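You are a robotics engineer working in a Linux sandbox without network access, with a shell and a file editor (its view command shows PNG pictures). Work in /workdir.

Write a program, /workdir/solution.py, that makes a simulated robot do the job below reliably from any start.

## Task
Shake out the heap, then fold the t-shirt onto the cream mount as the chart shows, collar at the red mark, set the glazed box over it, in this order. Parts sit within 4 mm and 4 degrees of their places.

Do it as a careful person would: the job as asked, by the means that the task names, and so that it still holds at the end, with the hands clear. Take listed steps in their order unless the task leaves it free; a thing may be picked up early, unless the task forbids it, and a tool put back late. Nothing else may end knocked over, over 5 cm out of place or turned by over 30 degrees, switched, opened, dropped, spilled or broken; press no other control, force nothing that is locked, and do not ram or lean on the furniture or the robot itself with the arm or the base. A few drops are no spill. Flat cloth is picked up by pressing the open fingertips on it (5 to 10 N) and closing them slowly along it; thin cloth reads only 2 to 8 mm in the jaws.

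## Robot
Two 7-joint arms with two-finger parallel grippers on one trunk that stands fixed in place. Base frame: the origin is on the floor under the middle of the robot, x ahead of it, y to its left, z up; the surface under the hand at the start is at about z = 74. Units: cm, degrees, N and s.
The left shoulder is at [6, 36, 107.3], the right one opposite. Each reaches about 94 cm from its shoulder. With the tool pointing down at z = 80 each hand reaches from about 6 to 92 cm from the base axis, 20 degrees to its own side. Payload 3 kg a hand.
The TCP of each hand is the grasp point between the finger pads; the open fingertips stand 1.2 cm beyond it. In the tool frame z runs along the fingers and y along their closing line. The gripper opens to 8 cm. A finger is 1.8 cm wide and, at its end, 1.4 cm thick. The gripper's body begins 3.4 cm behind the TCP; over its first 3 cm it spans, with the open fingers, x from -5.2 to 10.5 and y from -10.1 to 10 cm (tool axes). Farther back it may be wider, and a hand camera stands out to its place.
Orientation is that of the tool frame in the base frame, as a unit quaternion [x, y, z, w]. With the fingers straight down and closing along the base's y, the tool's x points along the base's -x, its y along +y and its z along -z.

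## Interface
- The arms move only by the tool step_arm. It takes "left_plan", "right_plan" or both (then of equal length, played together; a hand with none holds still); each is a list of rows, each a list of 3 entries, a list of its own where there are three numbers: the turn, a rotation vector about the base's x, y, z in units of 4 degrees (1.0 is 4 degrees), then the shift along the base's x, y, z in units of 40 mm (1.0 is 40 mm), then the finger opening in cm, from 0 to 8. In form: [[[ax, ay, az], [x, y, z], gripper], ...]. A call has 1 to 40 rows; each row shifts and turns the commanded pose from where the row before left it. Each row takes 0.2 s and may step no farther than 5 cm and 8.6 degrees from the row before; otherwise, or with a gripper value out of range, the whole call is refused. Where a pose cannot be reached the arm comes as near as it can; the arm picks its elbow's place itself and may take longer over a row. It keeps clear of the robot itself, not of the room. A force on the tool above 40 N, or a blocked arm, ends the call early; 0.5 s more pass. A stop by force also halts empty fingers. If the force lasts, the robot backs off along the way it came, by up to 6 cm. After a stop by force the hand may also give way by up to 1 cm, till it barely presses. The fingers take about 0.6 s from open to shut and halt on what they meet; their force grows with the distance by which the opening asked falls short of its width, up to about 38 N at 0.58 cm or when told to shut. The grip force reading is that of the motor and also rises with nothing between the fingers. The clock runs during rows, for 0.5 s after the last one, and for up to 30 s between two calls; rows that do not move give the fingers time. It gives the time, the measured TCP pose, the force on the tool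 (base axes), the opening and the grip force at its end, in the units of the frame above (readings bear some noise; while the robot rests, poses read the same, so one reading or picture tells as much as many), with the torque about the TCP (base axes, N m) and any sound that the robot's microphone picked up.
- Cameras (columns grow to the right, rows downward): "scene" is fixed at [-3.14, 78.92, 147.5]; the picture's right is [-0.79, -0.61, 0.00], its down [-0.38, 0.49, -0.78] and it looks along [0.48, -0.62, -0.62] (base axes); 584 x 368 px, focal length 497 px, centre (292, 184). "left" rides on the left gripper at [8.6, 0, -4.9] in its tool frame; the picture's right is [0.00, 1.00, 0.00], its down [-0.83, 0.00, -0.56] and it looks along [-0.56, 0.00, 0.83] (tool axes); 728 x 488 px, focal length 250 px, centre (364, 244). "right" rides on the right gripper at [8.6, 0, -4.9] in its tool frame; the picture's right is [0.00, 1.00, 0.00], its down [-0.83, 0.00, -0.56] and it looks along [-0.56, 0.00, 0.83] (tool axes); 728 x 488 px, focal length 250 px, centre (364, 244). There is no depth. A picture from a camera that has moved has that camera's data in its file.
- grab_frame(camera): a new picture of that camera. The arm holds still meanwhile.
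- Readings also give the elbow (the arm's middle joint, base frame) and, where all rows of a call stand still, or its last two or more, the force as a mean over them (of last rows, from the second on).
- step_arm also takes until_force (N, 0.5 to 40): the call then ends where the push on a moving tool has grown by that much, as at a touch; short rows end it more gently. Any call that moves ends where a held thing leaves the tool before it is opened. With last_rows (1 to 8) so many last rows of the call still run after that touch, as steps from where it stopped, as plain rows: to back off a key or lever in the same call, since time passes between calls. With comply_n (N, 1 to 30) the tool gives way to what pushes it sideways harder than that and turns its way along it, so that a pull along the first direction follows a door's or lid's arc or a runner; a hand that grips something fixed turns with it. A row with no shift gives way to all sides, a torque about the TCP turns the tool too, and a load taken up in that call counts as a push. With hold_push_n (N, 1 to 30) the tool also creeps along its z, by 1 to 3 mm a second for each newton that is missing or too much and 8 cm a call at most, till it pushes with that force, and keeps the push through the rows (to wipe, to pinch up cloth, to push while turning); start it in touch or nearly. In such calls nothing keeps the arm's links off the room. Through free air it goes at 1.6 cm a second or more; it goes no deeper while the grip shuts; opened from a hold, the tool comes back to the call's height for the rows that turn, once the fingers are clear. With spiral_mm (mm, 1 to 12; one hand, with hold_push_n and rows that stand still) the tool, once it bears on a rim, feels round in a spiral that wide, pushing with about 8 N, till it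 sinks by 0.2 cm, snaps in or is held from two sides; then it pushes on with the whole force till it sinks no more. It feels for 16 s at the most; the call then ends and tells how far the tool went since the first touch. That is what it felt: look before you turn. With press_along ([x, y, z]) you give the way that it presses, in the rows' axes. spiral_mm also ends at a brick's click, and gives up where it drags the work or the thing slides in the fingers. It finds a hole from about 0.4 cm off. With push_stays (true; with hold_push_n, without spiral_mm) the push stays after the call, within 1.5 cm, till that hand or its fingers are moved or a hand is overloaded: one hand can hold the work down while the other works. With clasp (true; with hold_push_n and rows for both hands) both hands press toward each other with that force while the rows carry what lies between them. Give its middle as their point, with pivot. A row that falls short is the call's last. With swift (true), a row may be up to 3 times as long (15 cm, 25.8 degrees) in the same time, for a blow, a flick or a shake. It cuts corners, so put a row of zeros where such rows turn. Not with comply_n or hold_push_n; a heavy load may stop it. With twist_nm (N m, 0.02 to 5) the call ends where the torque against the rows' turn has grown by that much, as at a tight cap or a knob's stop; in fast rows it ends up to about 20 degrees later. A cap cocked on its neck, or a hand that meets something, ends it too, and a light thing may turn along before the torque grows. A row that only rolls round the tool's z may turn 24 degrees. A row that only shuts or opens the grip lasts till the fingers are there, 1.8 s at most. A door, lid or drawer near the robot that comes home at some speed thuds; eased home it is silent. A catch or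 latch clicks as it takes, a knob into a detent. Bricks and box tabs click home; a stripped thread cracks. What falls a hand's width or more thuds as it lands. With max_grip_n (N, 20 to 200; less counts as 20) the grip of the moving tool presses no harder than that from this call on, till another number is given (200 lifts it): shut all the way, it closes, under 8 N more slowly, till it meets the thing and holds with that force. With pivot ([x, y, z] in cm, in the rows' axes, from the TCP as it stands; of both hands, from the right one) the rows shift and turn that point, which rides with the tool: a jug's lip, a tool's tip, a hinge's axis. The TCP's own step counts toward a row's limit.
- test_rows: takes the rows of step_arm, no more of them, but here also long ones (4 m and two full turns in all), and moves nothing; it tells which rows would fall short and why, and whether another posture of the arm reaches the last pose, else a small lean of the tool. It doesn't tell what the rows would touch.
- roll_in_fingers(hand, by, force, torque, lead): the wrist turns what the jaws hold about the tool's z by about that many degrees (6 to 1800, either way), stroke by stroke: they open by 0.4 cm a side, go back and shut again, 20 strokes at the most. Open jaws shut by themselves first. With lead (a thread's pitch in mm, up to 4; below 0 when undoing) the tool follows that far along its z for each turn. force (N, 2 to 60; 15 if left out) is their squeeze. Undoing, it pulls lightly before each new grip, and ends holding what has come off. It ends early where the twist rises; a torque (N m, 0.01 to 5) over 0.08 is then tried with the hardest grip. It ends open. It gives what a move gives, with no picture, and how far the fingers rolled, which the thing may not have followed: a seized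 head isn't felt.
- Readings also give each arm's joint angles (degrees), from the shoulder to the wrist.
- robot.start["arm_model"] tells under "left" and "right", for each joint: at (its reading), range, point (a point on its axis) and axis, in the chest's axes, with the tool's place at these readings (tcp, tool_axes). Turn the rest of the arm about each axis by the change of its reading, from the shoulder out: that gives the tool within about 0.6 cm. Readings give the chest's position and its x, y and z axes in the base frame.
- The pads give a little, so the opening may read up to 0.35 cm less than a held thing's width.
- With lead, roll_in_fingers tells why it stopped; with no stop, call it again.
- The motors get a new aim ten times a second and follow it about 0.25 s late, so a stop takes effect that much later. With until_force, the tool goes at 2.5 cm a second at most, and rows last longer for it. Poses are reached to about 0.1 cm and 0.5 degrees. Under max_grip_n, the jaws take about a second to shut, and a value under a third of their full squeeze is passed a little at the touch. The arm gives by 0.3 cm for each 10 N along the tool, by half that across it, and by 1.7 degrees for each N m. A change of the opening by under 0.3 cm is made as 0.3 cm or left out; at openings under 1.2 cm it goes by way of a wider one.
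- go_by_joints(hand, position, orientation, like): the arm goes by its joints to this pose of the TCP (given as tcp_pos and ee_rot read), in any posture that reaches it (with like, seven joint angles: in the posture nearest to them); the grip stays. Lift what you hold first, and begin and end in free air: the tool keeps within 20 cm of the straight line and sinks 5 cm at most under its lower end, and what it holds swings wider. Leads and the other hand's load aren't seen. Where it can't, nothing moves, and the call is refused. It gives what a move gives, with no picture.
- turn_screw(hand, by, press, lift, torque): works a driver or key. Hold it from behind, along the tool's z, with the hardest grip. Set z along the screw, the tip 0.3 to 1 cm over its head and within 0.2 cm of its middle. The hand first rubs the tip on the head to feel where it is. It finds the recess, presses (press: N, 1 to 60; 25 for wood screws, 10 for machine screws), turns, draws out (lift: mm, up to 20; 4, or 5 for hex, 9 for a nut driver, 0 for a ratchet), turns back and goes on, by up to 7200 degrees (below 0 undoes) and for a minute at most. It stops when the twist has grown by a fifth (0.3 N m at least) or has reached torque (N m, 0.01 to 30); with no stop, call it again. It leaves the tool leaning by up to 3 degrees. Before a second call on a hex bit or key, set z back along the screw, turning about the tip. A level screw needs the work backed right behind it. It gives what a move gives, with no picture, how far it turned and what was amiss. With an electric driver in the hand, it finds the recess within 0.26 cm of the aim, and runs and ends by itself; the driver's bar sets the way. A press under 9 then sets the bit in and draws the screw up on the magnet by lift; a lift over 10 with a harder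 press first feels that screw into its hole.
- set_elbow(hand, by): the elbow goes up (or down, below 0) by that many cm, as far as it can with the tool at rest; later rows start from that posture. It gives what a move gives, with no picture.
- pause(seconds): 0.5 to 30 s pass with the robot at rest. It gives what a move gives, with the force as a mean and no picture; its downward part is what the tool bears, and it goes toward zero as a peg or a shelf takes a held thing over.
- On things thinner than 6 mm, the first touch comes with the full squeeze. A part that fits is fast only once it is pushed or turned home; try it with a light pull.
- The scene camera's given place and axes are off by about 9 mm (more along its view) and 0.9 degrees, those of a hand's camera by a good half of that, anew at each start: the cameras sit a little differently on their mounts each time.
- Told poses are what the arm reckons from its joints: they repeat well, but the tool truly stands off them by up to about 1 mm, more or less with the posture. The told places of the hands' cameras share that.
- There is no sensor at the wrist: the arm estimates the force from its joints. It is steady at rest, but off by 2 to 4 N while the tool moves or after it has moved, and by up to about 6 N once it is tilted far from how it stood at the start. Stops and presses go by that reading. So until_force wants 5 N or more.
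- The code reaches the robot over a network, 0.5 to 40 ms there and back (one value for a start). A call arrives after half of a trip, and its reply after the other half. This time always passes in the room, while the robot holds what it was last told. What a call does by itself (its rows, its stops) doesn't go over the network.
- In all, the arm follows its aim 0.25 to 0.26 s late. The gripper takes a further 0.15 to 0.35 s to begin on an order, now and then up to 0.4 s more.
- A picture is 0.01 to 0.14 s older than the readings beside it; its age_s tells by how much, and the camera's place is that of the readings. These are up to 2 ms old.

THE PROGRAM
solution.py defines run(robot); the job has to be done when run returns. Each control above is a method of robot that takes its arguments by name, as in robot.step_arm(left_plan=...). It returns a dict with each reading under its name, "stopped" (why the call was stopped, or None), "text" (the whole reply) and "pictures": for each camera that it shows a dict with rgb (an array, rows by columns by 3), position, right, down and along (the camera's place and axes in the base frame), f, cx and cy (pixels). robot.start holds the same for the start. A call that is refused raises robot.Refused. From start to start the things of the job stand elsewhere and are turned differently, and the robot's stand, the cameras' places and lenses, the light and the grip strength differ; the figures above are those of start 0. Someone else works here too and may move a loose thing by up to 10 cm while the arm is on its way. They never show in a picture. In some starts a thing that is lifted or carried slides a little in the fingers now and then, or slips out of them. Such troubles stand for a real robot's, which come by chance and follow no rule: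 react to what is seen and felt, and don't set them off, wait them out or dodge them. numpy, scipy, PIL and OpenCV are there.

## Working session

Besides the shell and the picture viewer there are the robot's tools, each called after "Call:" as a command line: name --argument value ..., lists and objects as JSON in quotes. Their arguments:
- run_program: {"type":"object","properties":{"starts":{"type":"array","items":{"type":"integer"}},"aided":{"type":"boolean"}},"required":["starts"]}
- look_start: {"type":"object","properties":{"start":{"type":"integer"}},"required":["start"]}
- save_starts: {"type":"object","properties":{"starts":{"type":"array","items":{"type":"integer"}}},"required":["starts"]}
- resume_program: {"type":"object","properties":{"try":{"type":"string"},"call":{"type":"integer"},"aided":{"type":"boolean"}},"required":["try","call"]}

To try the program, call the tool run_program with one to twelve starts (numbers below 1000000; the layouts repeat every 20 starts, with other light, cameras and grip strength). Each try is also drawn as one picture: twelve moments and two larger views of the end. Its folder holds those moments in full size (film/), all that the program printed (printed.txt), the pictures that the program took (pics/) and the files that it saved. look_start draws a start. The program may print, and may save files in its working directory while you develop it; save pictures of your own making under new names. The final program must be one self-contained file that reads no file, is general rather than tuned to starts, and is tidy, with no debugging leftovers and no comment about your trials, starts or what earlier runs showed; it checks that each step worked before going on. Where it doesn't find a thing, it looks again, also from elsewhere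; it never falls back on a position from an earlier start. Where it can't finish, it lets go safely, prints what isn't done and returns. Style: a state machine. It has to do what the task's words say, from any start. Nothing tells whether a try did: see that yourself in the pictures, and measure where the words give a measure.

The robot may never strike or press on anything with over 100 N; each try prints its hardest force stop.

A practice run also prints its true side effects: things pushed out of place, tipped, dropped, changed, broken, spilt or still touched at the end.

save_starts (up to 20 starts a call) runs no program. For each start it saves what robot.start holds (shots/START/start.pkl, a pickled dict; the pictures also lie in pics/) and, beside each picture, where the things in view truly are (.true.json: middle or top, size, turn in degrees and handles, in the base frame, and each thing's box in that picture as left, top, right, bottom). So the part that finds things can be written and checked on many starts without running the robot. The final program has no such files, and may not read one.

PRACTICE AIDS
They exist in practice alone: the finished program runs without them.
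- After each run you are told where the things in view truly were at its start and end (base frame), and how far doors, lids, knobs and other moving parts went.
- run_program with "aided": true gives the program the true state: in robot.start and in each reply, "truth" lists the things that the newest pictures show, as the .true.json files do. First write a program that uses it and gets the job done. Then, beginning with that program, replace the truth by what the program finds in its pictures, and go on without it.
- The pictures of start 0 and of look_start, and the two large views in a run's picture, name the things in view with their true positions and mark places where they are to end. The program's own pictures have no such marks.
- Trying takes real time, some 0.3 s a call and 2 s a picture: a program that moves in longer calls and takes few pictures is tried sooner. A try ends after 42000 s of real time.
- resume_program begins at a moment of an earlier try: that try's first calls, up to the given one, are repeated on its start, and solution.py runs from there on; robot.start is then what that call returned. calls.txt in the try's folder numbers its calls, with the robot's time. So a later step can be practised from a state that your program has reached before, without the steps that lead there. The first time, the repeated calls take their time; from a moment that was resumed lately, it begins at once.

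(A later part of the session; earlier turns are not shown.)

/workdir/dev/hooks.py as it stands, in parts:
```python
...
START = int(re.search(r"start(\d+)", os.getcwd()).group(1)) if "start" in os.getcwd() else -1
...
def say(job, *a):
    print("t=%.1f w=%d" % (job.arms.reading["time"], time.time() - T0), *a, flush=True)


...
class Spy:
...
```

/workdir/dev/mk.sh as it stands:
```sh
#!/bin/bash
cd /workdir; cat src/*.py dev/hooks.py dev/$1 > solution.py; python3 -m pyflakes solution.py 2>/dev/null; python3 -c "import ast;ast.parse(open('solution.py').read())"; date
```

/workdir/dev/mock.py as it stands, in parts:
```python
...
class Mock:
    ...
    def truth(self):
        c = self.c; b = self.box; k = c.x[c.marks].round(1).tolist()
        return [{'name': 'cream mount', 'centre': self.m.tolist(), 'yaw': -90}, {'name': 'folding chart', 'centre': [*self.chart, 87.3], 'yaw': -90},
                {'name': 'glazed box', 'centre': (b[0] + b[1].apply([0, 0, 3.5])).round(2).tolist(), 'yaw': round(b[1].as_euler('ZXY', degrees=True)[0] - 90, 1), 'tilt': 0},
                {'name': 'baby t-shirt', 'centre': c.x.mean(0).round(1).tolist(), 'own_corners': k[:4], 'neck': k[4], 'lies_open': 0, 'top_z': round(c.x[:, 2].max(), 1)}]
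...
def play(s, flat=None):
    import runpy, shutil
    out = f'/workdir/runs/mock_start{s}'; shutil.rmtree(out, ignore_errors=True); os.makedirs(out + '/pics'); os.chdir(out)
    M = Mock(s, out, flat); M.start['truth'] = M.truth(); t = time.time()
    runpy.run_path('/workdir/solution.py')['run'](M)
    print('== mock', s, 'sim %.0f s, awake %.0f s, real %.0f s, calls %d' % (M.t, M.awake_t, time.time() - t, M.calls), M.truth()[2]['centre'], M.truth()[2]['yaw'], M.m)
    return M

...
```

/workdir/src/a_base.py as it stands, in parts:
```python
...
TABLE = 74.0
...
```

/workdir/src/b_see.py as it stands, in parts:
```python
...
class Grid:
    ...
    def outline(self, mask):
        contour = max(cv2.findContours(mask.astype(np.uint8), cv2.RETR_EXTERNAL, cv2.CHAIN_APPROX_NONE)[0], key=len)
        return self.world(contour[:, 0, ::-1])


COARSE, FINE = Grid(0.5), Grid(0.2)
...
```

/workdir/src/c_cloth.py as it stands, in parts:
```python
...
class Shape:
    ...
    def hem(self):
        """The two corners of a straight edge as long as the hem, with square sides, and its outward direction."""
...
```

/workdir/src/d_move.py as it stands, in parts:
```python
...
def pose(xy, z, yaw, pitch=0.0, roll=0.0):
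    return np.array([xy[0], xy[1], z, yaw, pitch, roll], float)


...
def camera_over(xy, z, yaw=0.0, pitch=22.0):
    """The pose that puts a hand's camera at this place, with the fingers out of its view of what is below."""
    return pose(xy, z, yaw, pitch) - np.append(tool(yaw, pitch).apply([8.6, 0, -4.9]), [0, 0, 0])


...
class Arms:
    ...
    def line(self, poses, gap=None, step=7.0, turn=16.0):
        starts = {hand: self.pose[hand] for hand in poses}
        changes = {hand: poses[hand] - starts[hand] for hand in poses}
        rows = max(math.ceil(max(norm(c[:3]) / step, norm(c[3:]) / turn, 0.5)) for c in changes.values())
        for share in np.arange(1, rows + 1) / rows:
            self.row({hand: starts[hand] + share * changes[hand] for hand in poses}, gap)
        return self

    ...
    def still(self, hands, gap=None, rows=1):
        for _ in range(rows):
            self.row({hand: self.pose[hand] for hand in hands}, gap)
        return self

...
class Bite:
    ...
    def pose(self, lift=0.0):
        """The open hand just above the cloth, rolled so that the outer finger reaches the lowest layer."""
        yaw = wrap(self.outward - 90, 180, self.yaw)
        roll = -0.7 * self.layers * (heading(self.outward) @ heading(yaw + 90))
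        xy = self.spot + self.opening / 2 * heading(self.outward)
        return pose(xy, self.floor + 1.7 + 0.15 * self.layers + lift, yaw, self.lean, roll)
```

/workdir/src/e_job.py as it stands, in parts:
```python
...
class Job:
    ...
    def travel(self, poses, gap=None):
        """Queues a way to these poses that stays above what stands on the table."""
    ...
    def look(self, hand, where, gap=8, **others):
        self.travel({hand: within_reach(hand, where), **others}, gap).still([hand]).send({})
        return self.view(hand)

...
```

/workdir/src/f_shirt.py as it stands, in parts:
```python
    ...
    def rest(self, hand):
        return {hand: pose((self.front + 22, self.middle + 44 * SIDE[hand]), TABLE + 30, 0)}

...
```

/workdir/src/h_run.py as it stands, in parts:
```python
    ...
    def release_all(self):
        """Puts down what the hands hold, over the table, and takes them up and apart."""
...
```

```bash
cd /workdir; cat > dev/exp_dry.py <<'E'


HALF = [(0, 0), (12.3, 0), (12.3, 9), (11.8, 18.5), (14.4, 16.8), (19.2, 22.6), (12.3, 29), (4.2, 33), (0, 32)]
OUT = np.array(HALF + [(-u, v) for u, v in HALF[-2:0:-1]], float)[:, ::-1]


class Fake(Shape):
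    def __init__(self, poly):
        m = np.zeros(FINE.points.shape[:2], np.uint8)
        cv2.fillPoly(m, [np.round((np.array(poly) - FINE.origin) / FINE.cell).astype(np.int32)[:, ::-1]], 1)
        self.mask, self.z, self.star, self.whole = m > 0, 74.4, 0, True
        self.area, self.points, self.outline = m.sum() * 0.04, FINE.points[m > 0], FINE.outline(m > 0)
        self.centre = self.points.mean(0)

    def matches(self, view, point):
        return True


STAR = [0]
def star_area(view, far):
    return STAR[0]


class Dev(Job):
    SLIDE, SPLAY, WIPE = 1.0, 25 if START % 2 else 0, 2.5

    def note(self, *a): pass
    def check_hold(self, hands): pass
    def view(self, hand):
        return super().view(hand) if self.real else None

    def see_shirt(self, height=0.4):
        self.look("right", camera_over((self.front + 15, self.middle), TABLE + 38), **self.rest("left"))
        return Fake(self.polys.pop(0))

    def choose(self, options, then=None):
        n = self.robot.calls
        b = super().choose(options, then)
        print("   chose after", self.robot.calls - n, {h: np.round(v.pose()[[0, 1, 3, 4]]).astype(int).tolist() for h, v in b.items()})
        return b


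def run(robot):
    job = Dev(Spy(robot)); job.real = True
    state = job.survey
    for _ in range(12):
        try:
            state = state()
        except Trouble as e:
            say(job, "TROUBLE", state.__name__, e)
            if "no longer" not in str(e): return
        if state == job.sort_out: break
    a, hc, m = job.arms, truth("shirt")["centre"], np.array(truth("cream")["centre"])
    say(job, "far", round(job.far - job.front, 1), "front", job.front, "box", job.box.centre.round(1))
    job.travel({"left": pose(hc, 90, 0), **job.rest("right")}, gap=6).line({"left": pose(hc, 77.5, 0)}, step=4).still(["left"], gap=0)
    a.line({"left": pose(hc, 108, 0)}).line({"left": pose(m[:2] + (0, 5), 108, 0)}).line({"left": pose((min(m[0] + 28, 72), m[1] + 8), 105, 0)}).line({"left": pose((min(m[0] + 28, 72), m[1] + 8), 87, 0)}).still(["left"], gap=6)
    a.line({"left": pose(m[:2] + (10, 0), 108, 0)}).play()
    job.real = False
    o = np.array([job.front, job.middle]); hemx = np.clip(job.far - job.front - 34.5, 1.5, 4.5) - 2.5
    flat = OUT + o + (hemx, 0)
    clip = lambda lo, hi: np.c_[flat[:, 0], np.clip(flat[:, 1] - o[1], lo, hi) + o[1]]
    F = job.far - job.front
    steps = [("shake_out", [o + [(14, -19), (20, -19), (22, 0), (17, 9), (12, 0)]], 90),
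             ("spread", [o + [(14, -19), (20, -19), (22, 0), (17, 17), (12, 0)]], 90),
             ("spread", [o + [(F - 6, -17), (F - 6, 17), (F - 27, 10), (F - 22, -6)]], 180),
             ("spread", [o + [(F - 6, -17), (F - 6, 17), (F - 22, 6), (F - 27, -10)]], 180),
             ("lay_by_hem", [o + [(9, -14), (2, 9), (25, 17), (30, -7)], o + [(4, 11), (4, -13), (25, -5), (25, 9)]], 1),
             ("lay_by_hem", None, 0),
             ("fold_sides", [flat], 0), ("fold_sides", [clip(-30, 7.5)], 0), ("fold_sides", [clip(-7.5, 7.5)], 0), ("fold_hem", None, 0),
             ("turn_over", [o + [(10, -7.5), (10, 7.5), (28, 7.5), (28, -7.5)]], 0)]
    for name, polys, arg in steps:
        job.robot.log.write("STATE %s\n" % name)
        try:
            job.polys = polys
            if polys and name in ("shake_out", "spread", "lay_by_hem"):
                job.shape = job.see_shirt(); job.tail = arg; job.hem = job.shape.hem(); job.folds = {}
            STAR[0] = 9 * (arg == 1)
            nxt = getattr(job, name)()
            if nxt == job.flip_hem: nxt()
            say(job, name)
        except Trouble as e:
            say(job, "TROUBLE", name, "#%d" % job.robot.calls, str(e)[:150])
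            job.release_all()
    job.real = True
    state = job.fetch_box
    for _ in range(8):
        try:
            state = state()
        except Trouble as e:
            say(job, "TROUBLE", state.__name__, e)
            if "no longer" not in str(e): return
        if not state: break
E
dev/mk.sh exp_dry.py; timeout 500 python3 dev/mock.py 0 7 8 13 2>&1 | cut -c1-200
```

```text
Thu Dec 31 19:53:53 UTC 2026
t=40.1 w=2 far 35.2 front 23.5 box [ 70.6 -18.9]
   chose after 1 {'left': [41, 8, 0, 0]}
t=65.0 w=3 shake_out
   chose after 1 {'left': [41, 16, 0, 0], 'right': [40, -19, 0, 0]}
t=84.6 w=3 spread
   chose after 1 {'left': [33, 8, -90, 0], 'right': [51, -16, 0, 0]}
t=103.6 w=3 spread
   chose after 1 {'left': [51, 16, 0, 0], 'right': [33, -8, 90, 0]}
t=122.6 w=3 spread
   chose after 1 {'left': [27, 8, -73, 0], 'right': [33, -12, 107, 0]}
t=150.3 w=3 lay_by_hem
   chose after 1 {'left': [28, 9, -90, 0], 'right': [28, -11, 90, 0]}
t=169.1 w=3 lay_by_hem
   chose after 1 {'left': [45, 18, 0, 0], 'right': [25, 12, 0, 0]}
t=185.1 w=3 fold_sides
   chose after 1 {'right': [45, -18, 0, 0], 'left': [25, -12, 0, 0]}
t=201.9 w=3 fold_sides
t=204.0 w=3 fold_sides
   chose after 1 {'left': [23, 6, -90, -8], 'right': [23, -6, 90, -8]}
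t=220.1 w=3 fold_hem
   chose after 1 {'left': [34, 0, -90, 0]}
t=241.4 w=3 turn_over
   seated? [43.96 58.53] -0.08 [82.38 82.01 82.21 81.83]
== mock 0 sim 294 s, awake 9 s, real 5 s, calls 131 [43.99, 58.6, 78.64] -90.1 [44.  58.5 75. ]
t=40.3 w=2 far 32.8 front 23.5 box [ 70.6 -19. ]
   chose after 1 {'left': [41, 8, 0, 0]}
t=65.2 w=3 shake_out
   chose after 1 {'left': [41, 16, 0, 0], 'right': [40, -19, 0, 0]}
t=84.6 w=3 spread
   chose after 1 {'left': [30, 8, -90, 0], 'right': [49, -16, 0, 0]}
t=103.4 w=3 spread
   chose after 1 {'left': [49, 16, 0, 0], 'right': [30, -8, 90, 0]}
t=122.2 w=3 spread
   chose after 1 {'left': [26, 8, -98, 0], 'right': [33, -13, 132, 0]}
t=150.1 w=3 lay_by_hem
   chose after 1 {'left': [28, 10, -115, 0], 'right': [28, -12, 115, 0]}
t=169.1 w=3 lay_by_hem
   chose after 1 {'left': [45, 18, 0, 0], 'right': [25, 12, 0, 0]}
t=185.5 w=3 fold_sides
   chose after 1 {'right': [45, -18, 0, 0], 'left': [25, -12, 0, 0]}
t=202.3 w=3 fold_sides
t=204.4 w=3 fold_sides
   chose after 1 {'left': [23, 6, -90, -8], 'right': [23, -6, 90, -8]}
t=220.5 w=3 fold_hem
   chose after 1 {'left': [34, 0, -90, 0]}
t=241.8 w=3 turn_over
   seated? [43.96 58.52] -0.11 [82.39 81.99 82.2  81.81]
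== mock 7 sim 295 s, awake 9 s, real 5 s, calls 131 [43.99, 58.59, 78.64] 89.9 [44.  58.5 75. ]
t=42.1 w=2 far 36.8 front 33.5 box [81.2 -8.9]
      MOCK 38 left out of reach  left out of reach [ 72.  76. 105.]
   chose after 1 {'left': [51, 12, 0, 0]}
t=66.4 w=3 shake_out
   chose after 1 {'left': [51, 20, 0, 0], 'right': [50, -15, 0, 0]}
t=86.0 w=3 spread
   chose after 1 {'left': [44, 12, -90, 0], 'right': [63, -12, 0, 0]}
t=105.0 w=3 spread
   chose after 1 {'left': [63, 20, 0, 0], 'right': [44, -4, 90, 0]}
t=124.0 w=3 spread
   chose after 1 {'left': [37, 12, -73, 0], 'right': [43, -8, 107, 0]}
t=151.9 w=3 lay_by_hem
   chose after 1 {'left': [38, 13, -90, 0], 'right': [38, -7, 90, 0]}
t=170.7 w=3 lay_by_hem
   chose after 1 {'left': [56, 22, 0, 0], 'right': [35, 16, 0, 0]}
t=186.7 w=3 fold_sides
   chose after 1 {'right': [56, -14, 0, 0], 'left': [35, -8, 0, 0]}
t=203.5 w=3 fold_sides
t=205.6 w=3 fold_sides
   chose after 1 {'left': [34, 10, -90, -8], 'right': [34, -2, 90, -8]}
t=221.9 w=3 fold_hem
   chose after 1 {'left': [44, 4, -90, 0]}
t=243.0 w=3 turn_over
   seated? [53.98 68.56] -0.23 [82.41 82.   82.29 81.88]
== mock 8 sim 296 s, awake 9 s, real 5 s, calls 131 [53.98, 68.62, 78.64] 89.9 [54.  68.5 75. ]
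t=34.7 w=2 far 36.2 front 33.5 box [ 80.7 -19. ]
   chose after 1 {'left': [51, 8, 0, 0]}
t=59.0 w=2 shake_out
   chose after 1 {'left': [51, 16, 0, 0], 'right': [50, -19, 0, 0]}
t=78.6 w=2 spread
   chose after 1 {'left': [44, 8, -90, 0], 'right': [62, -16, 0, 0]}
t=97.6 w=2 spread
   chose after 1 {'left': [62, 16, 0, 0], 'right': [44, -8, 90, 0]}
t=116.6 w=2 spread
   chose after 1 {'left': [36, 8, -98, 0], 'right': [43, -13, 132, 0]}
t=144.7 w=2 lay_by_hem
   chose after 1 {'left': [38, 10, -115, 0], 'right': [38, -12, 115, 0]}
t=163.9 w=2 lay_by_hem
   chose after 1 {'left': [55, 18, 0, 0], 'right': [35, 12, 0, 0]}
t=180.3 w=3 fold_sides
   chose after 1 {'right': [55, -18, 0, 0], 'left': [35, -12, 0, 0]}
t=197.1 w=3 fold_sides
t=199.2 w=3 fold_sides
   chose after 1 {'left': [33, 6, -90, -8], 'right': [33, -6, 90, -8]}
t=215.5 w=3 fold_hem
   chose after 1 {'left': [44, 0, -90, 0]}
t=236.6 w=3 turn_over
   seated? [54.04 58.5 ] -0.16 [82.28 81.94 82.26 81.91]
== mock 13 sim 289 s, awake 8 s, real 5 s, calls 123 [54.04, 58.55, 78.59] 89.9 [54.  58.5 75. ]
```

Call:
run_program --starts '[60,67,68,73,76,62]' --aided true

```text
start 60: the program crashed; ended at 177 s after 94 calls; force stops 0; side effects: none; picture: runs/012_start60/film.png
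truly, at the start (base frame, cm): baby t-shirt middle [45.0, 25.0, 77.1], its own corners (two of the hem, then the upper outer ends) [[41.8, 22.7, 74.1], [40.0, 29.7, 74.1], [41.1, 31.1, 74.1], [51.4, 20.1, 74.1]], the middle of its top edge [45.3, 29.2, 77.8], 21% lying open; glazed box middle [49.3, -11.6, 77.5], turned -11.0 degrees; folding chart middle [68.3, 25.2, 87.3], turned -90.0 degrees; cream mount middle [44.0, 58.5, 75.0], turned -90.0 degrees; box frame back middle [44.0, 58.5, 74.4], turned -90.0 degrees
truly, at the end (base frame, cm): baby t-shirt middle [72.7, 66.6, 77.6], its own corners (two of the hem, then the upper outer ends) [[70.0, 63.4, 74.5], [67.5, 67.7, 74.5], [68.1, 68.7, 74.5], [79.2, 62.4, 75.1]], the middle of its top edge [73.6, 72.4, 74.8], 20% lying open; glazed box middle [71.6, -19.6, 77.5], turned 0.0 degrees; folding chart middle [68.3, 25.2, 87.3], turned -90.0 degrees
t=45.0 w=140 far 35.8 front 23.0 box [ 71.6 -19.6]
   chose after 1 {'left': [40, 8, 0, 0]}
t=71.7 w=460 shake_out
   chose after 1 {'left': [40, 16, 0, 0], 'right': [40, -19, 0, 0]}
t=88.2 w=504 spread
   chose after 1 {'left': [33, 8, -90, 0], 'right': [51, -16, 0, 0]}
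t=104.6 w=543 spread
   chose after 1 {'left': [51, 16, 0, 0], 'right': [33, -8, 90, 0]}
t=121.7 w=580 spread
   chose after 2 {'left': [27, 8, -73, 0], 'right': [33, -12, 107, 0]}
t=151.6 w=654 lay_by_hem
t=151.6 w=657 TROUBLE lay_by_hem #80 the hands can't get at the cloth
   chose after 1 {'left': [45, 18, 0, 0], 'right': [24, 12, 0, 0]}
t=168.2 w=700 TROUBLE fold_sides #89 a hand did not reach its place
t=172.2 w=708 TROUBLE fold_sides #91 the shirt does not lie as it should
t=175.3 w=716 TROUBLE fold_sides #93 the shirt does not lie as it should
Traceback (most recent call last):
  File "solution.py", line 1220, in run
    nxt = getattr(job, name)()
  File "solution.py", line 882, in fold_hem
    arms, shape, frame = self.arms, self.shape, self.frame
                                                ^^^^^^^^^^
AttributeError: 'Dev' object has no attribute 'frame'

start 67: the program crashed; ended at 160 s after 92 calls; force stops 0; side effects: none; picture: runs/012_start67/film.png
truly, at the start (base frame, cm): baby t-shirt middle [44.9, 26.0, 77.2], its own corners (two of the hem, then the upper outer ends) [[49.8, 29.3, 74.2], [45.7, 28.4, 74.2], [36.9, 31.5, 74.5], [48.1, 17.3, 74.1]], the middle of its top edge [36.6, 21.5, 75.0], 24% lying open; glazed box middle [42.6, -12.0, 77.5], turned 176.0 degrees; folding chart middle [66.0, 23.2, 87.3], turned -90.0 degrees; cream mount middle [44.0, 58.5, 75.0], turned -90.0 degrees; box frame back middle [44.0, 58.5, 74.4], turned -90.0 degrees
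truly, at the end (base frame, cm): baby t-shirt middle [71.7, 66.4, 77.5], its own corners (two of the hem, then the upper outer ends) [[71.8, 74.1, 74.6], [72.8, 68.0, 76.7], [64.5, 67.9, 74.5], [79.4, 65.0, 74.5]], the middle of its top edge [70.8, 61.7, 75.4], 21% lying open; glazed box middle [71.1, -19.7, 77.5], turned 180.0 degrees; folding chart middle [66.0, 23.2, 87.3], turned -90.0 degrees
t=47.1 w=149 far 33.2 front 23.0 box [ 71.  -19.6]
   chose after 1 {'left': [40, 8, 0, 0]}
t=77.7 w=528 shake_out
   chose after 1 {'left': [40, 16, 0, 0], 'right': [40, -19, 0, 0]}
t=94.0 w=564 spread
   chose after 1 {'left': [30, 8, -90, 0], 'right': [49, -16, 0, 0]}
t=111.4 w=607 spread
   chose after 1 {'left': [49, 16, 0, 0], 'right': [30, -8, 90, 0]}
t=129.5 w=651 spread
t=131.4 w=659 TROUBLE lay_by_hem #69 the hands can't get at the cloth
   chose after 2 {'left': [27, 9, -98, 0], 'right': [34, -13, 132, 0]}
t=152.2 w=712 TROUBLE lay_by_hem #79 a hand did not reach its place
t=154.3 w=731 TROUBLE fold_sides #87 the hands can't get at the cloth
t=156.2 w=735 TROUBLE fold_sides #89 the shirt does not lie as it should
t=158.8 w=742 TROUBLE fold_sides #91 the shirt does not lie as it should
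Traceback (most recent call last):
  File "solution.py", line 1220, in run
    nxt = getattr(job, name)()
  File "solution.py", line 882, in fold_hem
    arms, shape, frame = self.arms, self.shape, self.frame
                                                ^^^^^^^^^^
AttributeError: 'Dev' object has no attribute 'frame'

start 68: the program crashed; ended at 156 s after 86 calls; force stops 0; side effects: none; picture: runs/012_start68/film.png
truly, at the start (base frame, cm): baby t-shirt middle [55.1, 35.0, 77.1], its own corners (two of the hem, then the upper outer ends) [[58.2, 37.3, 74.1], [60.0, 30.3, 74.1], [58.9, 28.9, 74.1], [48.6, 39.9, 74.1]], the middle of its top edge [54.7, 30.8, 77.8], 21% lying open; glazed box middle [52.3, 9.5, 77.5], turned -157.0 degrees
truly, at the end (base frame, cm): baby t-shirt middle [70.6, 76.6, 79.7], its own corners (two of the hem, then the upper outer ends) [[73.5, 78.1, 78.6], [74.8, 76.2, 74.6], [73.8, 74.1, 76.5], [64.0, 81.5, 74.1]], the middle of its top edge [71.9, 69.7, 79.7], 20% lying open; glazed box middle [81.4, -9.6, 77.5], turned 180.0 degrees; folding chart middle [82.7, 35.8, 87.3], turned -91.0 degrees
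t=50.4 w=156 far 37.2 front 33.0 box [81.6 -9.5]
   chose after 1 {'left': [50, 12, 0, 0]}
t=78.0 w=484 shake_out
   chose after 1 {'left': [50, 20, 0, 0], 'right': [50, -15, 0, 0]}
t=94.6 w=523 spread
   chose after 1 {'left': [44, 12, -90, 0], 'right': [63, -13, 0, 0]}
t=110.8 w=564 spread
   chose after 1 {'left': [63, 20, 0, 0], 'right': [44, -5, 90, 0]}
t=128.2 w=610 spread
t=130.0 w=619 TROUBLE lay_by_hem #69 the hands can't get at the cloth
t=132.2 w=627 TROUBLE lay_by_hem #72 the hands can't get at the cloth
   chose after 1 {'left': [56, 21, 0, 0], 'right': [35, 15, 0, 0]}
t=146.9 w=663 TROUBLE fold_sides #81 stopped in row 1 (left hand): the arm was blocked (arm near the other arm); the commanded pose is now the measured one
t=151.0 w=672 TROUBLE fold_sides #83 the shirt does not lie as it should
t=153.8 w=678 TROUBLE fold_sides #85 the shirt does not lie as it should
Traceback (most recent call last):
  File "solution.py", line 1220, in run
    nxt = getattr(job, name)()
  File "solution.py", line 882, in fold_hem
    arms, shape, frame = self.arms, self.shape, self.frame
                                                ^^^^^^^^^^
AttributeError: 'Dev' object has no attribute 'frame'

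start 73: the program crashed; ended at 178 s after 85 calls; force stops 1, the hardest at 57 N; side effects: none; picture: runs/012_start73/film.png
truly, at the start (base frame, cm): baby t-shirt middle [54.9, 26.0, 77.2], its own corners (two of the hem, then the upper outer ends) [[59.8, 29.3, 74.2], [55.7, 28.4, 74.2], [46.9, 31.5, 74.5], [58.1, 17.3, 74.1]], the middle of its top edge [46.6, 21.5, 75.0], 24% lying open; glazed box middle [53.2, -1.1, 77.5], turned 67.0 degrees; cream mount middle [54.0, 58.5, 75.0], turned -90.0 degrees; box frame back middle [54.0, 58.5, 74.4], turned -90.0 degrees
truly, at the end (base frame, cm): baby t-shirt middle [71.8, 66.6, 79.4], its own corners (two of the hem, then the upper outer ends) [[73.6, 72.8, 79.6], [72.1, 67.9, 79.6], [66.5, 64.4, 75.1], [79.3, 69.9, 74.5]], the middle of its top edge [71.1, 62.4, 76.2], 17% lying open; glazed box middle [81.7, -20.0, 77.5], turned -180.0 degrees; folding chart middle [81.9, 22.3, 87.3], turned -86.0 degrees
t=41.0 w=134 far 37.2 front 33.5 box [ 81.8 -20.1]
   chose after 1 {'left': [51, 8, 0, 0]}
t=71.0 w=530 shake_out
   chose after 1 {'left': [51, 16, 0, 0], 'right': [50, -19, 0, 0]}
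t=89.3 w=565 spread
   chose after 1 {'left': [45, 8, -90, 0], 'right': [63, -16, 0, 0]}
t=105.4 w=605 spread
   chose after 1 {'left': [63, 16, 0, 0], 'right': [45, -8, 90, 0]}
t=121.7 w=639 spread
   chose after 1 {'left': [36, 8, -98, 0], 'right': [43, -13, 132, 0]}
t=148.7 w=704 lay_by_hem
   chose after 1 {'left': [38, 10, -115, 0], 'right': [38, -12, 115, 0]}
t=153.6 w=718 TROUBLE lay_by_hem #72 stopped in row 7 (left hand): the force on the tool passed its limit at 57 N (the readings are from after the stop); the commanded pose is now the mea
   chose after 1 {'left': [56, 18, 0, 0], 'right': [35, 12, 0, 0]}
t=169.6 w=753 TROUBLE fold_sides #80 stopped in row 8 (left hand): the arm was blocked (arm near the other arm); the commanded pose is now the measured one
t=173.0 w=763 TROUBLE fold_sides #82 the shirt does not lie as it should
t=176.2 w=771 TROUBLE fold_sides #84 the shirt does not lie as it should
Traceback (most recent call last):
  File "solution.py", line 1220, in run
    nxt = getattr(job, name)()
  File "solution.py", line 882, in fold_hem
    arms, shape, frame = self.arms, self.shape, self.frame
                                                ^^^^^^^^^^
AttributeError: 'Dev' object has no attribute 'frame'

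start 76: the program ran to its end; ended at 20 s after 17 calls; force stops 0; side effects: none; picture: runs/012_start76/film.png
truly, at the start (base frame, cm): baby t-shirt middle [44.9, 36.0, 77.2], its own corners (two of the hem, then the upper outer ends) [[49.8, 39.2, 74.2], [45.7, 38.4, 74.2], [36.9, 41.4, 74.5], [48.1, 27.3, 74.1]], the middle of its top edge [36.6, 31.4, 75.0], 24% lying open; glazed box middle [47.3, 9.8, 77.5], turned 95.0 degrees; folding chart middle [73.1, 35.3, 87.3], turned -89.0 degrees; cream mount middle [44.0, 68.5, 75.0], turned -90.0 degrees
truly, at the end (base frame, cm): baby t-shirt middle [44.9, 36.0, 77.2], its own corners (two of the hem, then the upper outer ends) [[49.8, 39.2, 74.2], [45.7, 38.4, 74.2], [36.9, 41.4, 74.5], [48.1, 27.3, 74.1]], the middle of its top edge [36.6, 31.4, 75.0], 24% lying open; glazed box middle [47.3, 9.8, 77.5], turned 95.0 degrees; cream mount middle [44.0, 68.5, 75.0], turned -90.0 degrees; box frame back middle [44.0, 68.5, 74.4], turned -90.0 degrees; card tray middle [71.5, 72.6, 76.7], turned 97.0 degrees; folding chart middle [73.1, 35.3, 87.3], turned -89.0 degrees
t=19.7 w=51 TROUBLE survey the right camera's views do not agree

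start 62: the program ran to its end; ended at 282 s after 142 calls; force stops 0; side effects: none; picture: runs/012_start62/film.png
truly, at the start (base frame, cm): baby t-shirt middle [49.9, 31.0, 77.2], its own corners (two of the hem, then the upper outer ends) [[54.8, 34.2, 74.2], [50.7, 33.4, 74.2], [41.9, 36.4, 74.5], [53.1, 22.3, 74.1]], the middle of its top edge [41.6, 26.4, 75.0], 24% lying open; glazed box middle [42.8, -3.2, 77.5], turned -12.0 degrees; folding chart middle [73.3, 26.8, 87.3], turned -89.0 degrees; cream mount middle [49.0, 63.5, 75.0], turned -90.0 degrees; box frame back middle [49.0, 63.5, 74.4], turned -90.0 degrees
truly, at the end (base frame, cm): baby t-shirt middle [72.4, 71.9, 79.0], its own corners (two of the hem, then the upper outer ends) [[71.1, 78.6, 74.8], [73.7, 72.1, 77.7], [62.6, 71.9, 79.0], [79.9, 70.6, 74.5]], the middle of its top edge [67.7, 66.8, 77.5], 18% lying open; glazed box middle [49.1, 63.7, 78.4], turned -90.0 degrees; cream mount middle [49.1, 63.6, 75.0], turned -90.0 degrees; box frame back middle [49.1, 63.5, 74.4], turned -90.0 degrees; card tray middle [76.8, 66.5, 76.7], turned 89.0 degrees; folding chart middle [73.3, 26.8, 87.3], turned -89.0 degrees
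t=46.1 w=150 far 35.2 front 28.5 box [ 76.  -14.5]
   chose after 1 {'left': [45, 8, 0, 0]}
t=74.7 w=515 shake_out
   chose after 1 {'left': [45, 16, 0, 0], 'right': [48, -18, 45, 0]}
t=91.3 w=548 spread
   chose after 1 {'left': [38, 8, -90, 0], 'right': [56, -16, 0, 0]}
t=107.0 w=582 spread
   chose after 1 {'left': [56, 16, 0, 0], 'right': [38, -8, 90, 0]}
t=123.2 w=619 spread
   chose after 1 {'left': [32, 8, -74, 0], 'right': [38, -12, 106, 0]}
t=149.3 w=684 lay_by_hem
   chose after 1 {'left': [33, 9, -90, 0], 'right': [33, -11, 90, 0]}
t=169.2 w=732 TROUBLE lay_by_hem #84 a hand did not reach its place
   chose after 1 {'left': [50, 18, 0, 0], 'right': [30, 12, 0, 0]}
t=185.0 w=772 fold_sides
   chose after 2 {'left': [50, -18, 0, 0], 'right': [30, -12, 0, 0]}
t=198.8 w=807 fold_sides
t=200.9 w=812 fold_sides
t=200.9 w=819 TROUBLE fold_hem #104 the hands can't get at the cloth
   chose after 1 {'left': [39, 0, -90, 0]}
t=223.2 w=870 turn_over
   seated? [49.11 63.61] 0.44 [81.81 81.8  81.84 81.82]
```

```bash
cd /workdir; cat > dev/lg.py <<'E'
import sys,re
run,lo,hi=sys.argv[1],int(sys.argv[2]),int(sys.argv[3]); W=int(sys.argv[4]) if len(sys.argv)>4 else 330
n=0
for l in open(f'/workdir/runs/{run}/log.txt'):
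    m=re.match(r'(\d+) ',l)
    if m: n=int(m.group(1))
    if lo<=n<=hi and ' frame ' not in l:
        l=re.sub(r' M\[[^\]]*\]','',l); l=re.sub(r'(\d\.\d)\d+',r'\1',l).replace(', ',',').replace(" w="," w")
        print(l.strip()[:W])
E
python3 dev/lg.py 012_start60 66 89; echo; python3 dev/lg.py 012_start73 70 80
```

```text
66 t=121.7 w580 n=7 ['swift'] l [52.3,26.4,87.4] F[1.4,0.6,-2.0] g2.5/0 J[15,9,-4,139,3,37,9] | r [52.3,-26.4,87.4] F[0.9,-0.3,0.7] g2.5/0 J[43,11,-31,139,10,37,4] ["left joints allow a turn about the tool's z of: [220.0,-110.0]","right joints allow a turn about the tool's z of: [150.0,-220.0]",'head pan,tilt: [13.7,54.0]']
STATE lay_by_hem
67 t=123.5 w585 n=6 ['swift'] l [44.9,44.0,104.0] F[0.6,0.6,-0.4] g7.9/0 J[5,-25,-16,148,-8,56,-5] | r [44.1,0.0,104.2] F[1.8,-0.3,-1.1] g7.9/0 J[55,8,-17,111,16,79,32] ["left joints allow a turn about the tool's z of: [240.0,-180.0]","right joints allow a turn about the tool's z of: [90.0,-240.0]",'head pan,tilt: [13.7,54.0]']
68 test left hand would fall short: row 10 (row 10: the arm would meet the other arm; short by 1.2 cm and 0.0 degrees; another posture of the arm reaches the last pose)
69 test every row is in reach
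70 t=127.5 w601 n=12 ['swift'] l [26.8,7.9,81.7] F[0.5,1.4,-1.5] g5.1/0 J[-32,-39,103,158,75,38,-69] | r [32.9,-12.1,80.7] F[0.5,0.1,-0.6] g5.1/0 J[73,8,-27,162,17,10,-77] ['left hand out of reach,approached as far as the arm can: row 10 (row 10: the arm would meet the other arm; short by 0.9 cm and 0.0 degrees)',"left joints al
71 t=130.1 w609 n=2 [] l [26.8,7.9,76.0] F[0.0,1.0,-0.8] g5.1/0 J[-92,-21,160,156,61,7,-64] | r [32.8,-11.9,75.9] F[0.2,0.1,-0.6] g5.1/0 J[49,19,-2,160,19,0,-79] ["left joints allow a turn about the tool's z of: [150.0,-30.0]","right joints allow a turn about the tool's z of: [10.0,-190.0]",'head pan,tilt: [13.7,54.0]']
72 t=132.4 w615 n=9 ['hold_push_n'] l [29.4,8.5,75.2] F[-0.1,-0.7,4.3] g0.0/17 J[-96,-24,160,154,63,8,-70] | r [35.4,-11.3,75.2] F[-1.6,-2.0,5.9] g0.0/18 J[47,22,-3,155,18,2,-80] ["left joints allow a turn about the tool's z of: [140.0,0.0]","right joints allow a turn about the tool's z of: [0.0,-190.0]",'head pan,tilt: [13.7,54
73 t=137.0 w624 n=14 ['swift'] l [53.3,10.8,114.8] F[1.7,0.9,-2.4] g0.0/18 J[-18,-7,44,113,5,72,-66] | r [53.2,-10.6,114.8] F[1.4,0.4,-0.4] g0.0/18 J[48,-5,-19,113,-2,72,-60] ["left joints allow a turn about the tool's z of: [140.0,-210.0]","right joints allow a turn about the tool's z of: [180.0,-150.0]",'head pan,tilt: [13.7,5
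74 t=139.8 w630 n=11 [] l [34.4,10.6,84.5] F[-0.7,0.7,-0.5] g0.0/18 J[-16,2,56,159,-6,20,-44] | r [34.5,-10.7,84.4] F[2.7,0.2,-1.3] g0.0/17 J[51,1,-10,160,0,19,-48] ["left joints allow a turn about the tool's z of: [200.0,-160.0]","right joints allow a turn about the tool's z of: [170.0,-160.0]",'head pan,tilt: [13.7,54.0]']
75 t=141.5 w633 n=5 [] l [33.2,27.1,86.7] F[0.0,0.5,-1.1] g0.0/17 J[-21,-25,53,174,44,29,-101] | r [29.9,9.0,75.8] F[0.8,-0.5,-2.0] g0.0/17 J[65,30,-2,133,4,18,-31] ["left joints allow a turn about the tool's z of: [110.0,-160.0]","right joints allow a turn about the tool's z of: [190.0,-220.0]",'head pan,tilt: [13.7,54.0]']
76 t=146.8 w644 n=22 ['swift'] l [30.1,-16.3,76.1] F[0.8,1.6,-1.7] g0.0/18 J[-69,-62,129,96,38,70,-44] | r [45.0,-44.0,104.0] F[1.1,-0.7,-0.9] g2.5/0 J[12,-26,-23,148,-11,56,-2] ["left joints allow a turn about the tool's z of: [180.0,-170.0]","right joints allow a turn about the tool's z of: [130.0,-240.0]",'head pan,tilt: [13.
77 t=148.7 w648 n=5 ['swift'] l [30.0,-16.4,87.1] F[-0.1,0.1,-2.6] g2.5/0 J[-64,-52,121,99,32,77,-44] ["left joints allow a turn about the tool's z of: [180.0,-90.0]",'head pan,tilt: [13.7,54.0]']
78 t=151.6 w654 n=11 ['swift'] l [44.9,44.0,104.0] F[0.6,1.2,-0.4] g7.9/0 J[-64,-37,50,146,31,63,-36] | r [44.1,0.0,104.2] F[0.5,-0.2,0.1] g7.9/0 J[36,8,2,111,13,79,34] ["left joints allow a turn about the tool's z of: [190.0,-180.0]","right joints allow a turn about the tool's z of: [80.0,-240.0]",'head pan,tilt: [13.7,54.0]']
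STATE lay_by_hem
79 test right hand would fall short: row 6,7 (row 6: the arm would meet the robot's body; short by 1.8 cm and 5.0 degrees; another posture of the arm reaches the last pose)
80 test right hand would fall short: row 8 (row 8: the arm would meet the other arm; short by 3.3 cm and 0.0 degrees; another posture of the arm reaches the last pose)
81 t=153.9 w662 n=5 ['swift'] l [44.9,44.0,103.9] F[-0.2,1.5,-0.6] g3.4/0 J[-64,-37,50,146,30,63,-36] | r [44.1,-20.0,104.1] F[1.4,-0.1,-0.2] g3.4/0 J[26,-9,-6,131,6,79,18] ["left joints allow a turn about the tool's z of: [190.0,-180.0]","right joints allow a turn about the tool's z of: [100.0,-230.0]",'head pan,tilt: [13.7,54.
STATE fold_sides
82 t=155.7 w666 n=4 ['swift'] l [44.9,43.9,103.9] F[1.7,0.7,0.8] g7.9/0 J[-64,-37,50,147,31,63,-36] | r [44.2,0.0,104.2] F[1.6,0.7,-1.1] g7.9/0 J[34,8,4,111,13,79,34] ["left joints allow a turn about the tool's z of: [190.0,-180.0]","right joints allow a turn about the tool's z of: [80.0,-240.0]",'head pan,tilt: [13.7,54.0]']
83 test every row is in reach
84 t=157.8 w672 n=7 ['swift'] l [44.5,17.8,84.0] F[1.9,0.2,-2.2] g3.6/0 J[-79,-26,111,148,53,33,-13] | r [24.4,11.7,83.9] F[0.1,0.7,-0.9] g3.5/0 J[54,18,14,134,-10,30,76] ["left joints allow a turn about the tool's z of: [170.0,-140.0]","right joints allow a turn about the tool's z of: [90.0,-300.0]",'head pan,tilt: [13.7,54.0]'
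85 t=158.9 w674 n=3 [] l [44.6,17.9,76.0] F[-0.9,3.7,-0.7] g3.6/0 J[-96,-37,132,142,72,29,-26] | r [24.4,11.7,76.0] F[-0.1,-0.3,0.0] g3.5/0 J[57,30,10,131,-15,21,80] ["left joints allow a turn about the tool's z of: [200.0,-80.0]","right joints allow a turn about the tool's z of: [90.0,-320.0]",'head pan,tilt: [13.7,54.0]']
86 t=161.2 w679 n=9 ['hold_push_n'] l [44.6,16.1,75.2] F[-2.3,4.7,5.1] g0.0/16 J[-95,-39,134,140,73,29,-24] | r [24.4,9.9,75.2] F[-0.6,3.3,3.7] g0.0/16 J[57,30,9,134,-16,18,80] ["left joints allow a turn about the tool's z of: [200.0,-60.0]","right joints allow a turn about the tool's z of: [70.0,-320.0]",'head pan,tilt: [13.7,5
87 t=164.3 w687 n=10 [] l [44.6,-1.1,75.9] F[1.5,1.7,-0.4] g0.0/16 J[-100,-38,148,125,47,28,11] | r [24.3,4.8,75.8] F[0.7,0.6,-1.6] g0.0/15 J[55,25,8,143,-17,14,78] ["left joints allow a turn about the tool's z of: [60.0,0.0]","right joints allow a turn about the tool's z of: [100.0,-40.0]",'head pan,tilt: [13.7,54.0]']
88 t=167.3 w697 n=9 ['swift'] l [44.8,-3.6,86.9] F[1.2,2.0,0.2] g2.5/0 J[-83,-30,129,125,38,40,20] | r [24.4,2.4,86.3] F[0.4,0.4,-1.5] g2.5/0 J[47,4,17,151,-4,27,68] ['right hand out of reach,approached as far as the arm can: row 7 (row 7: the arm would meet the other arm; short by 0.6 cm and 0.0 degrees)',"left joints allow a t
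89 t=168.2 w700 n=5 [] l [44.7,-1.3,86.8] F[1.6,0.7,-1.3] g2.5/0 J[-80,-30,125,128,41,40,16] | r [24.4,2.2,86.3] F[0.3,0.9,-1.3] g2.5/0 J[47,4,17,151,-4,27,67] ['right hand out of reach,approached as far as the arm can: row 1 (row 1: the arm would meet the other arm; short by 2.3 cm and 0.0 degrees)',"left joints allow a turn ab

70 test every row is in reach
71 t=151.9 w713 n=13 ['swift'] l [38.2,10.1,75.9] F[-0.8,-0.2,-0.2] g3.7/0 J[59,23,-13,150,35,8,-102] | r [38.3,-12.1,76.0] F[0.4,-1.0,1.3] g3.7/0 J[50,21,-8,153,26,5,-98] ["left joints allow a turn about the tool's z of: [180.0,-30.0]","right joints allow a turn about the tool's z of: [30.0,-180.0]"]
72 t=153.6 w718 n=9 ['hold_push_n'] l [38.8,9.8,75.3] F[1.4,-0.6,1.5] g2.0/4 J[58,25,-12,148,34,8,-102] | r [39.0,-11.8,75.6] F[0.0,-0.9,1.3] g0.7/0 J[50,23,-8,151,26,6,-98] ["left joints allow a turn about the tool's z of: [180.0,-10.0]","right joints allow a turn about the tool's z of: [10.0,-180.0]",'stops so far: 1,the harde
73 t=156.3 w723 n=8 ['swift'] l [38.7,20.0,88.0] F[0.9,-0.9,1.1] g3.5/0 J[62,-11,-40,163,-16,25,-78] | r [38.9,-20.0,87.9] F[0.3,-0.5,1.5] g3.4/0 J[54,-9,-31,163,-12,24,-81] ["left joints allow a turn about the tool's z of: [160.0,-200.0]","right joints allow a turn about the tool's z of: [210.0,-160.0]",'stops so far: 1,the har
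STATE fold_sides
74 t=158.7 w728 n=9 ['swift'] l [55.5,44.0,103.9] F[0.7,-0.9,0.4] g7.9/0 J[34,-8,-42,130,-6,56,-4] | r [54.6,0.0,104.2] F[0.9,-0.1,0.0] g7.9/0 J[53,25,-24,89,20,88,24] ["left joints allow a turn about the tool's z of: [240.0,-120.0]","right joints allow a turn about the tool's z of: [100.0,-240.0]",'stops so far: 1,the hardest a
75 test every row is in reach
76 t=160.7 w734 n=7 ['swift'] l [56.4,17.8,83.9] F[1.0,-0.8,0.0] g3.5/0 J[47,23,-26,130,22,31,4] | r [35.3,11.6,83.9] F[0.7,0.5,1.0] g3.5/0 J[75,25,-16,124,10,34,51] ["left joints allow a turn about the tool's z of: [30.0,-130.0]","right joints allow a turn about the tool's z of: [100.0,-290.0]",'stops so far: 1,the hardest at 5
77 t=161.9 w736 n=3 [] l [56.4,17.8,76.0] F[0.7,-0.5,1.1] g3.5/0 J[41,34,-18,127,30,23,-2] | r [35.2,11.6,76.0] F[-0.9,-0.6,1.3] g3.5/0 J[71,35,-12,122,14,26,49] ["left joints allow a turn about the tool's z of: [110.0,-140.0]","right joints allow a turn about the tool's z of: [100.0,-310.0]",'stops so far: 1,the hardest at 57 N
78 t=164.2 w741 n=9 ['hold_push_n'] l [56.3,16.0,75.2] F[0.7,1.2,3.7] g0.0/34 J[42,35,-17,125,30,23,0] | r [35.3,10.0,75.2] F[-1.0,-0.1,5.8] g0.0/35 J[70,35,-11,124,15,23,47] ["left joints allow a turn about the tool's z of: [90.0,-130.0]","right joints allow a turn about the tool's z of: [100.0,-310.0]",'stops so far: 1,the har
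79 t=166.7 w747 n=10 [] l [56.3,-0.9,75.9] F[0.0,-0.8,1.1] g0.0/35 J[54,43,-18,108,25,32,20] | r [35.3,4.8,75.8] F[0.3,0.6,0.6] g0.0/35 J[68,30,-11,133,15,19,44] ["left joints allow a turn about the tool's z of: [110.0,-80.0]","right joints allow a turn about the tool's z of: [110.0,-170.0]",'stops so far: 1,the hardest at 57 N'
80 t=169.6 w753 n=9 ['swift'] l [56.0,-3.8,82.2] F[-1.9,-3.2,2.1] g2.5/0 J[68,41,-31,106,33,41,17] | r [35.0,2.3,81.9] F[-1.5,1.5,1.6] g2.5/0 J[70,18,-15,140,10,24,46] ['left hand out of reach,approached as far as the arm can: row 8 (row 8: the arm would meet the other arm; short by 5.0 cm and 0.0 degrees)','right hand out of re
```

```bash
cd /workdir; ls; ls src dev runs 2>/dev/null; wc -l src/*.py dev/*.py
```

```text
dev
pics
runs
shots
solution.py
src
start0
dev:
base.py
exp1.py
exp_b2.py
exp_box.py
exp_c.py
exp_dry.py
exp_k.py
hooks.py
kin.py
lg.py
m.py
mflat.py
mk.sh
mock.py
off.py
pick.py
see.py

runs:
002_start0
003_start0
004_start0
004_start12
004_start16
004_start2
004_start5
004_start7
005_start12
005_start16
005_start23
005_start28
005_start7
006_start0
006_start1
006_start11
006_start12
006_start13
006_start16
006_start2
006_start23
006_start4
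006_start6
006_start8
006_start9
007_start0
008_start1
009_start0
009_start1
009_start2
009_start43
009_start44
009_start45
009_start46
009_start47
009_start48
009_start49
009_start50
009_start51
010_start0
010_start1
010_start46
010_start48
010_start52
010_start53
010_start54
010_start55
010_start56
010_start57
010_start58
010_start59
011_start0
011_start1
011_start46
011_start48
011_start53
011_start55
011_start56
011_start57
011_start58
012_start60
012_start62
012_start67
012_start68
012_start73
012_start76
mock_start0
mock_start1
mock_start10
mock_start11
mock_start13
mock_start3
mock_start46
mock_start48
mock_start52
mock_start53
mock_start54
mock_start55
mock_start56
mock_start57
mock_start58
mock_start59
mock_start6
mock_start7
mock_start8

src:
a_base.py
b_see.py
c_cloth.py
d_move.py
e_job.py
f_shirt.py
g_box.py
h_run.py
    89 src/a_base.py
   186 src/b_see.py
   135 src/c_cloth.py
   125 src/d_move.py
    79 src/e_job.py
   334 src/f_shirt.py
   123 src/g_box.py
    27 src/h_run.py
   113 dev/base.py
   269 dev/exp1.py
    36 dev/exp_b2.py
    73 dev/exp_box.py
    51 dev/exp_c.py
    92 dev/exp_dry.py
    43 dev/exp_k.py
    44 dev/hooks.py
    73 dev/kin.py
     9 dev/lg.py
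    24 dev/m.py
    12 dev/mflat.py
   218 dev/mock.py
    28 dev/off.py
    20 dev/pick.py
    29 dev/see.py
  2232 total
```

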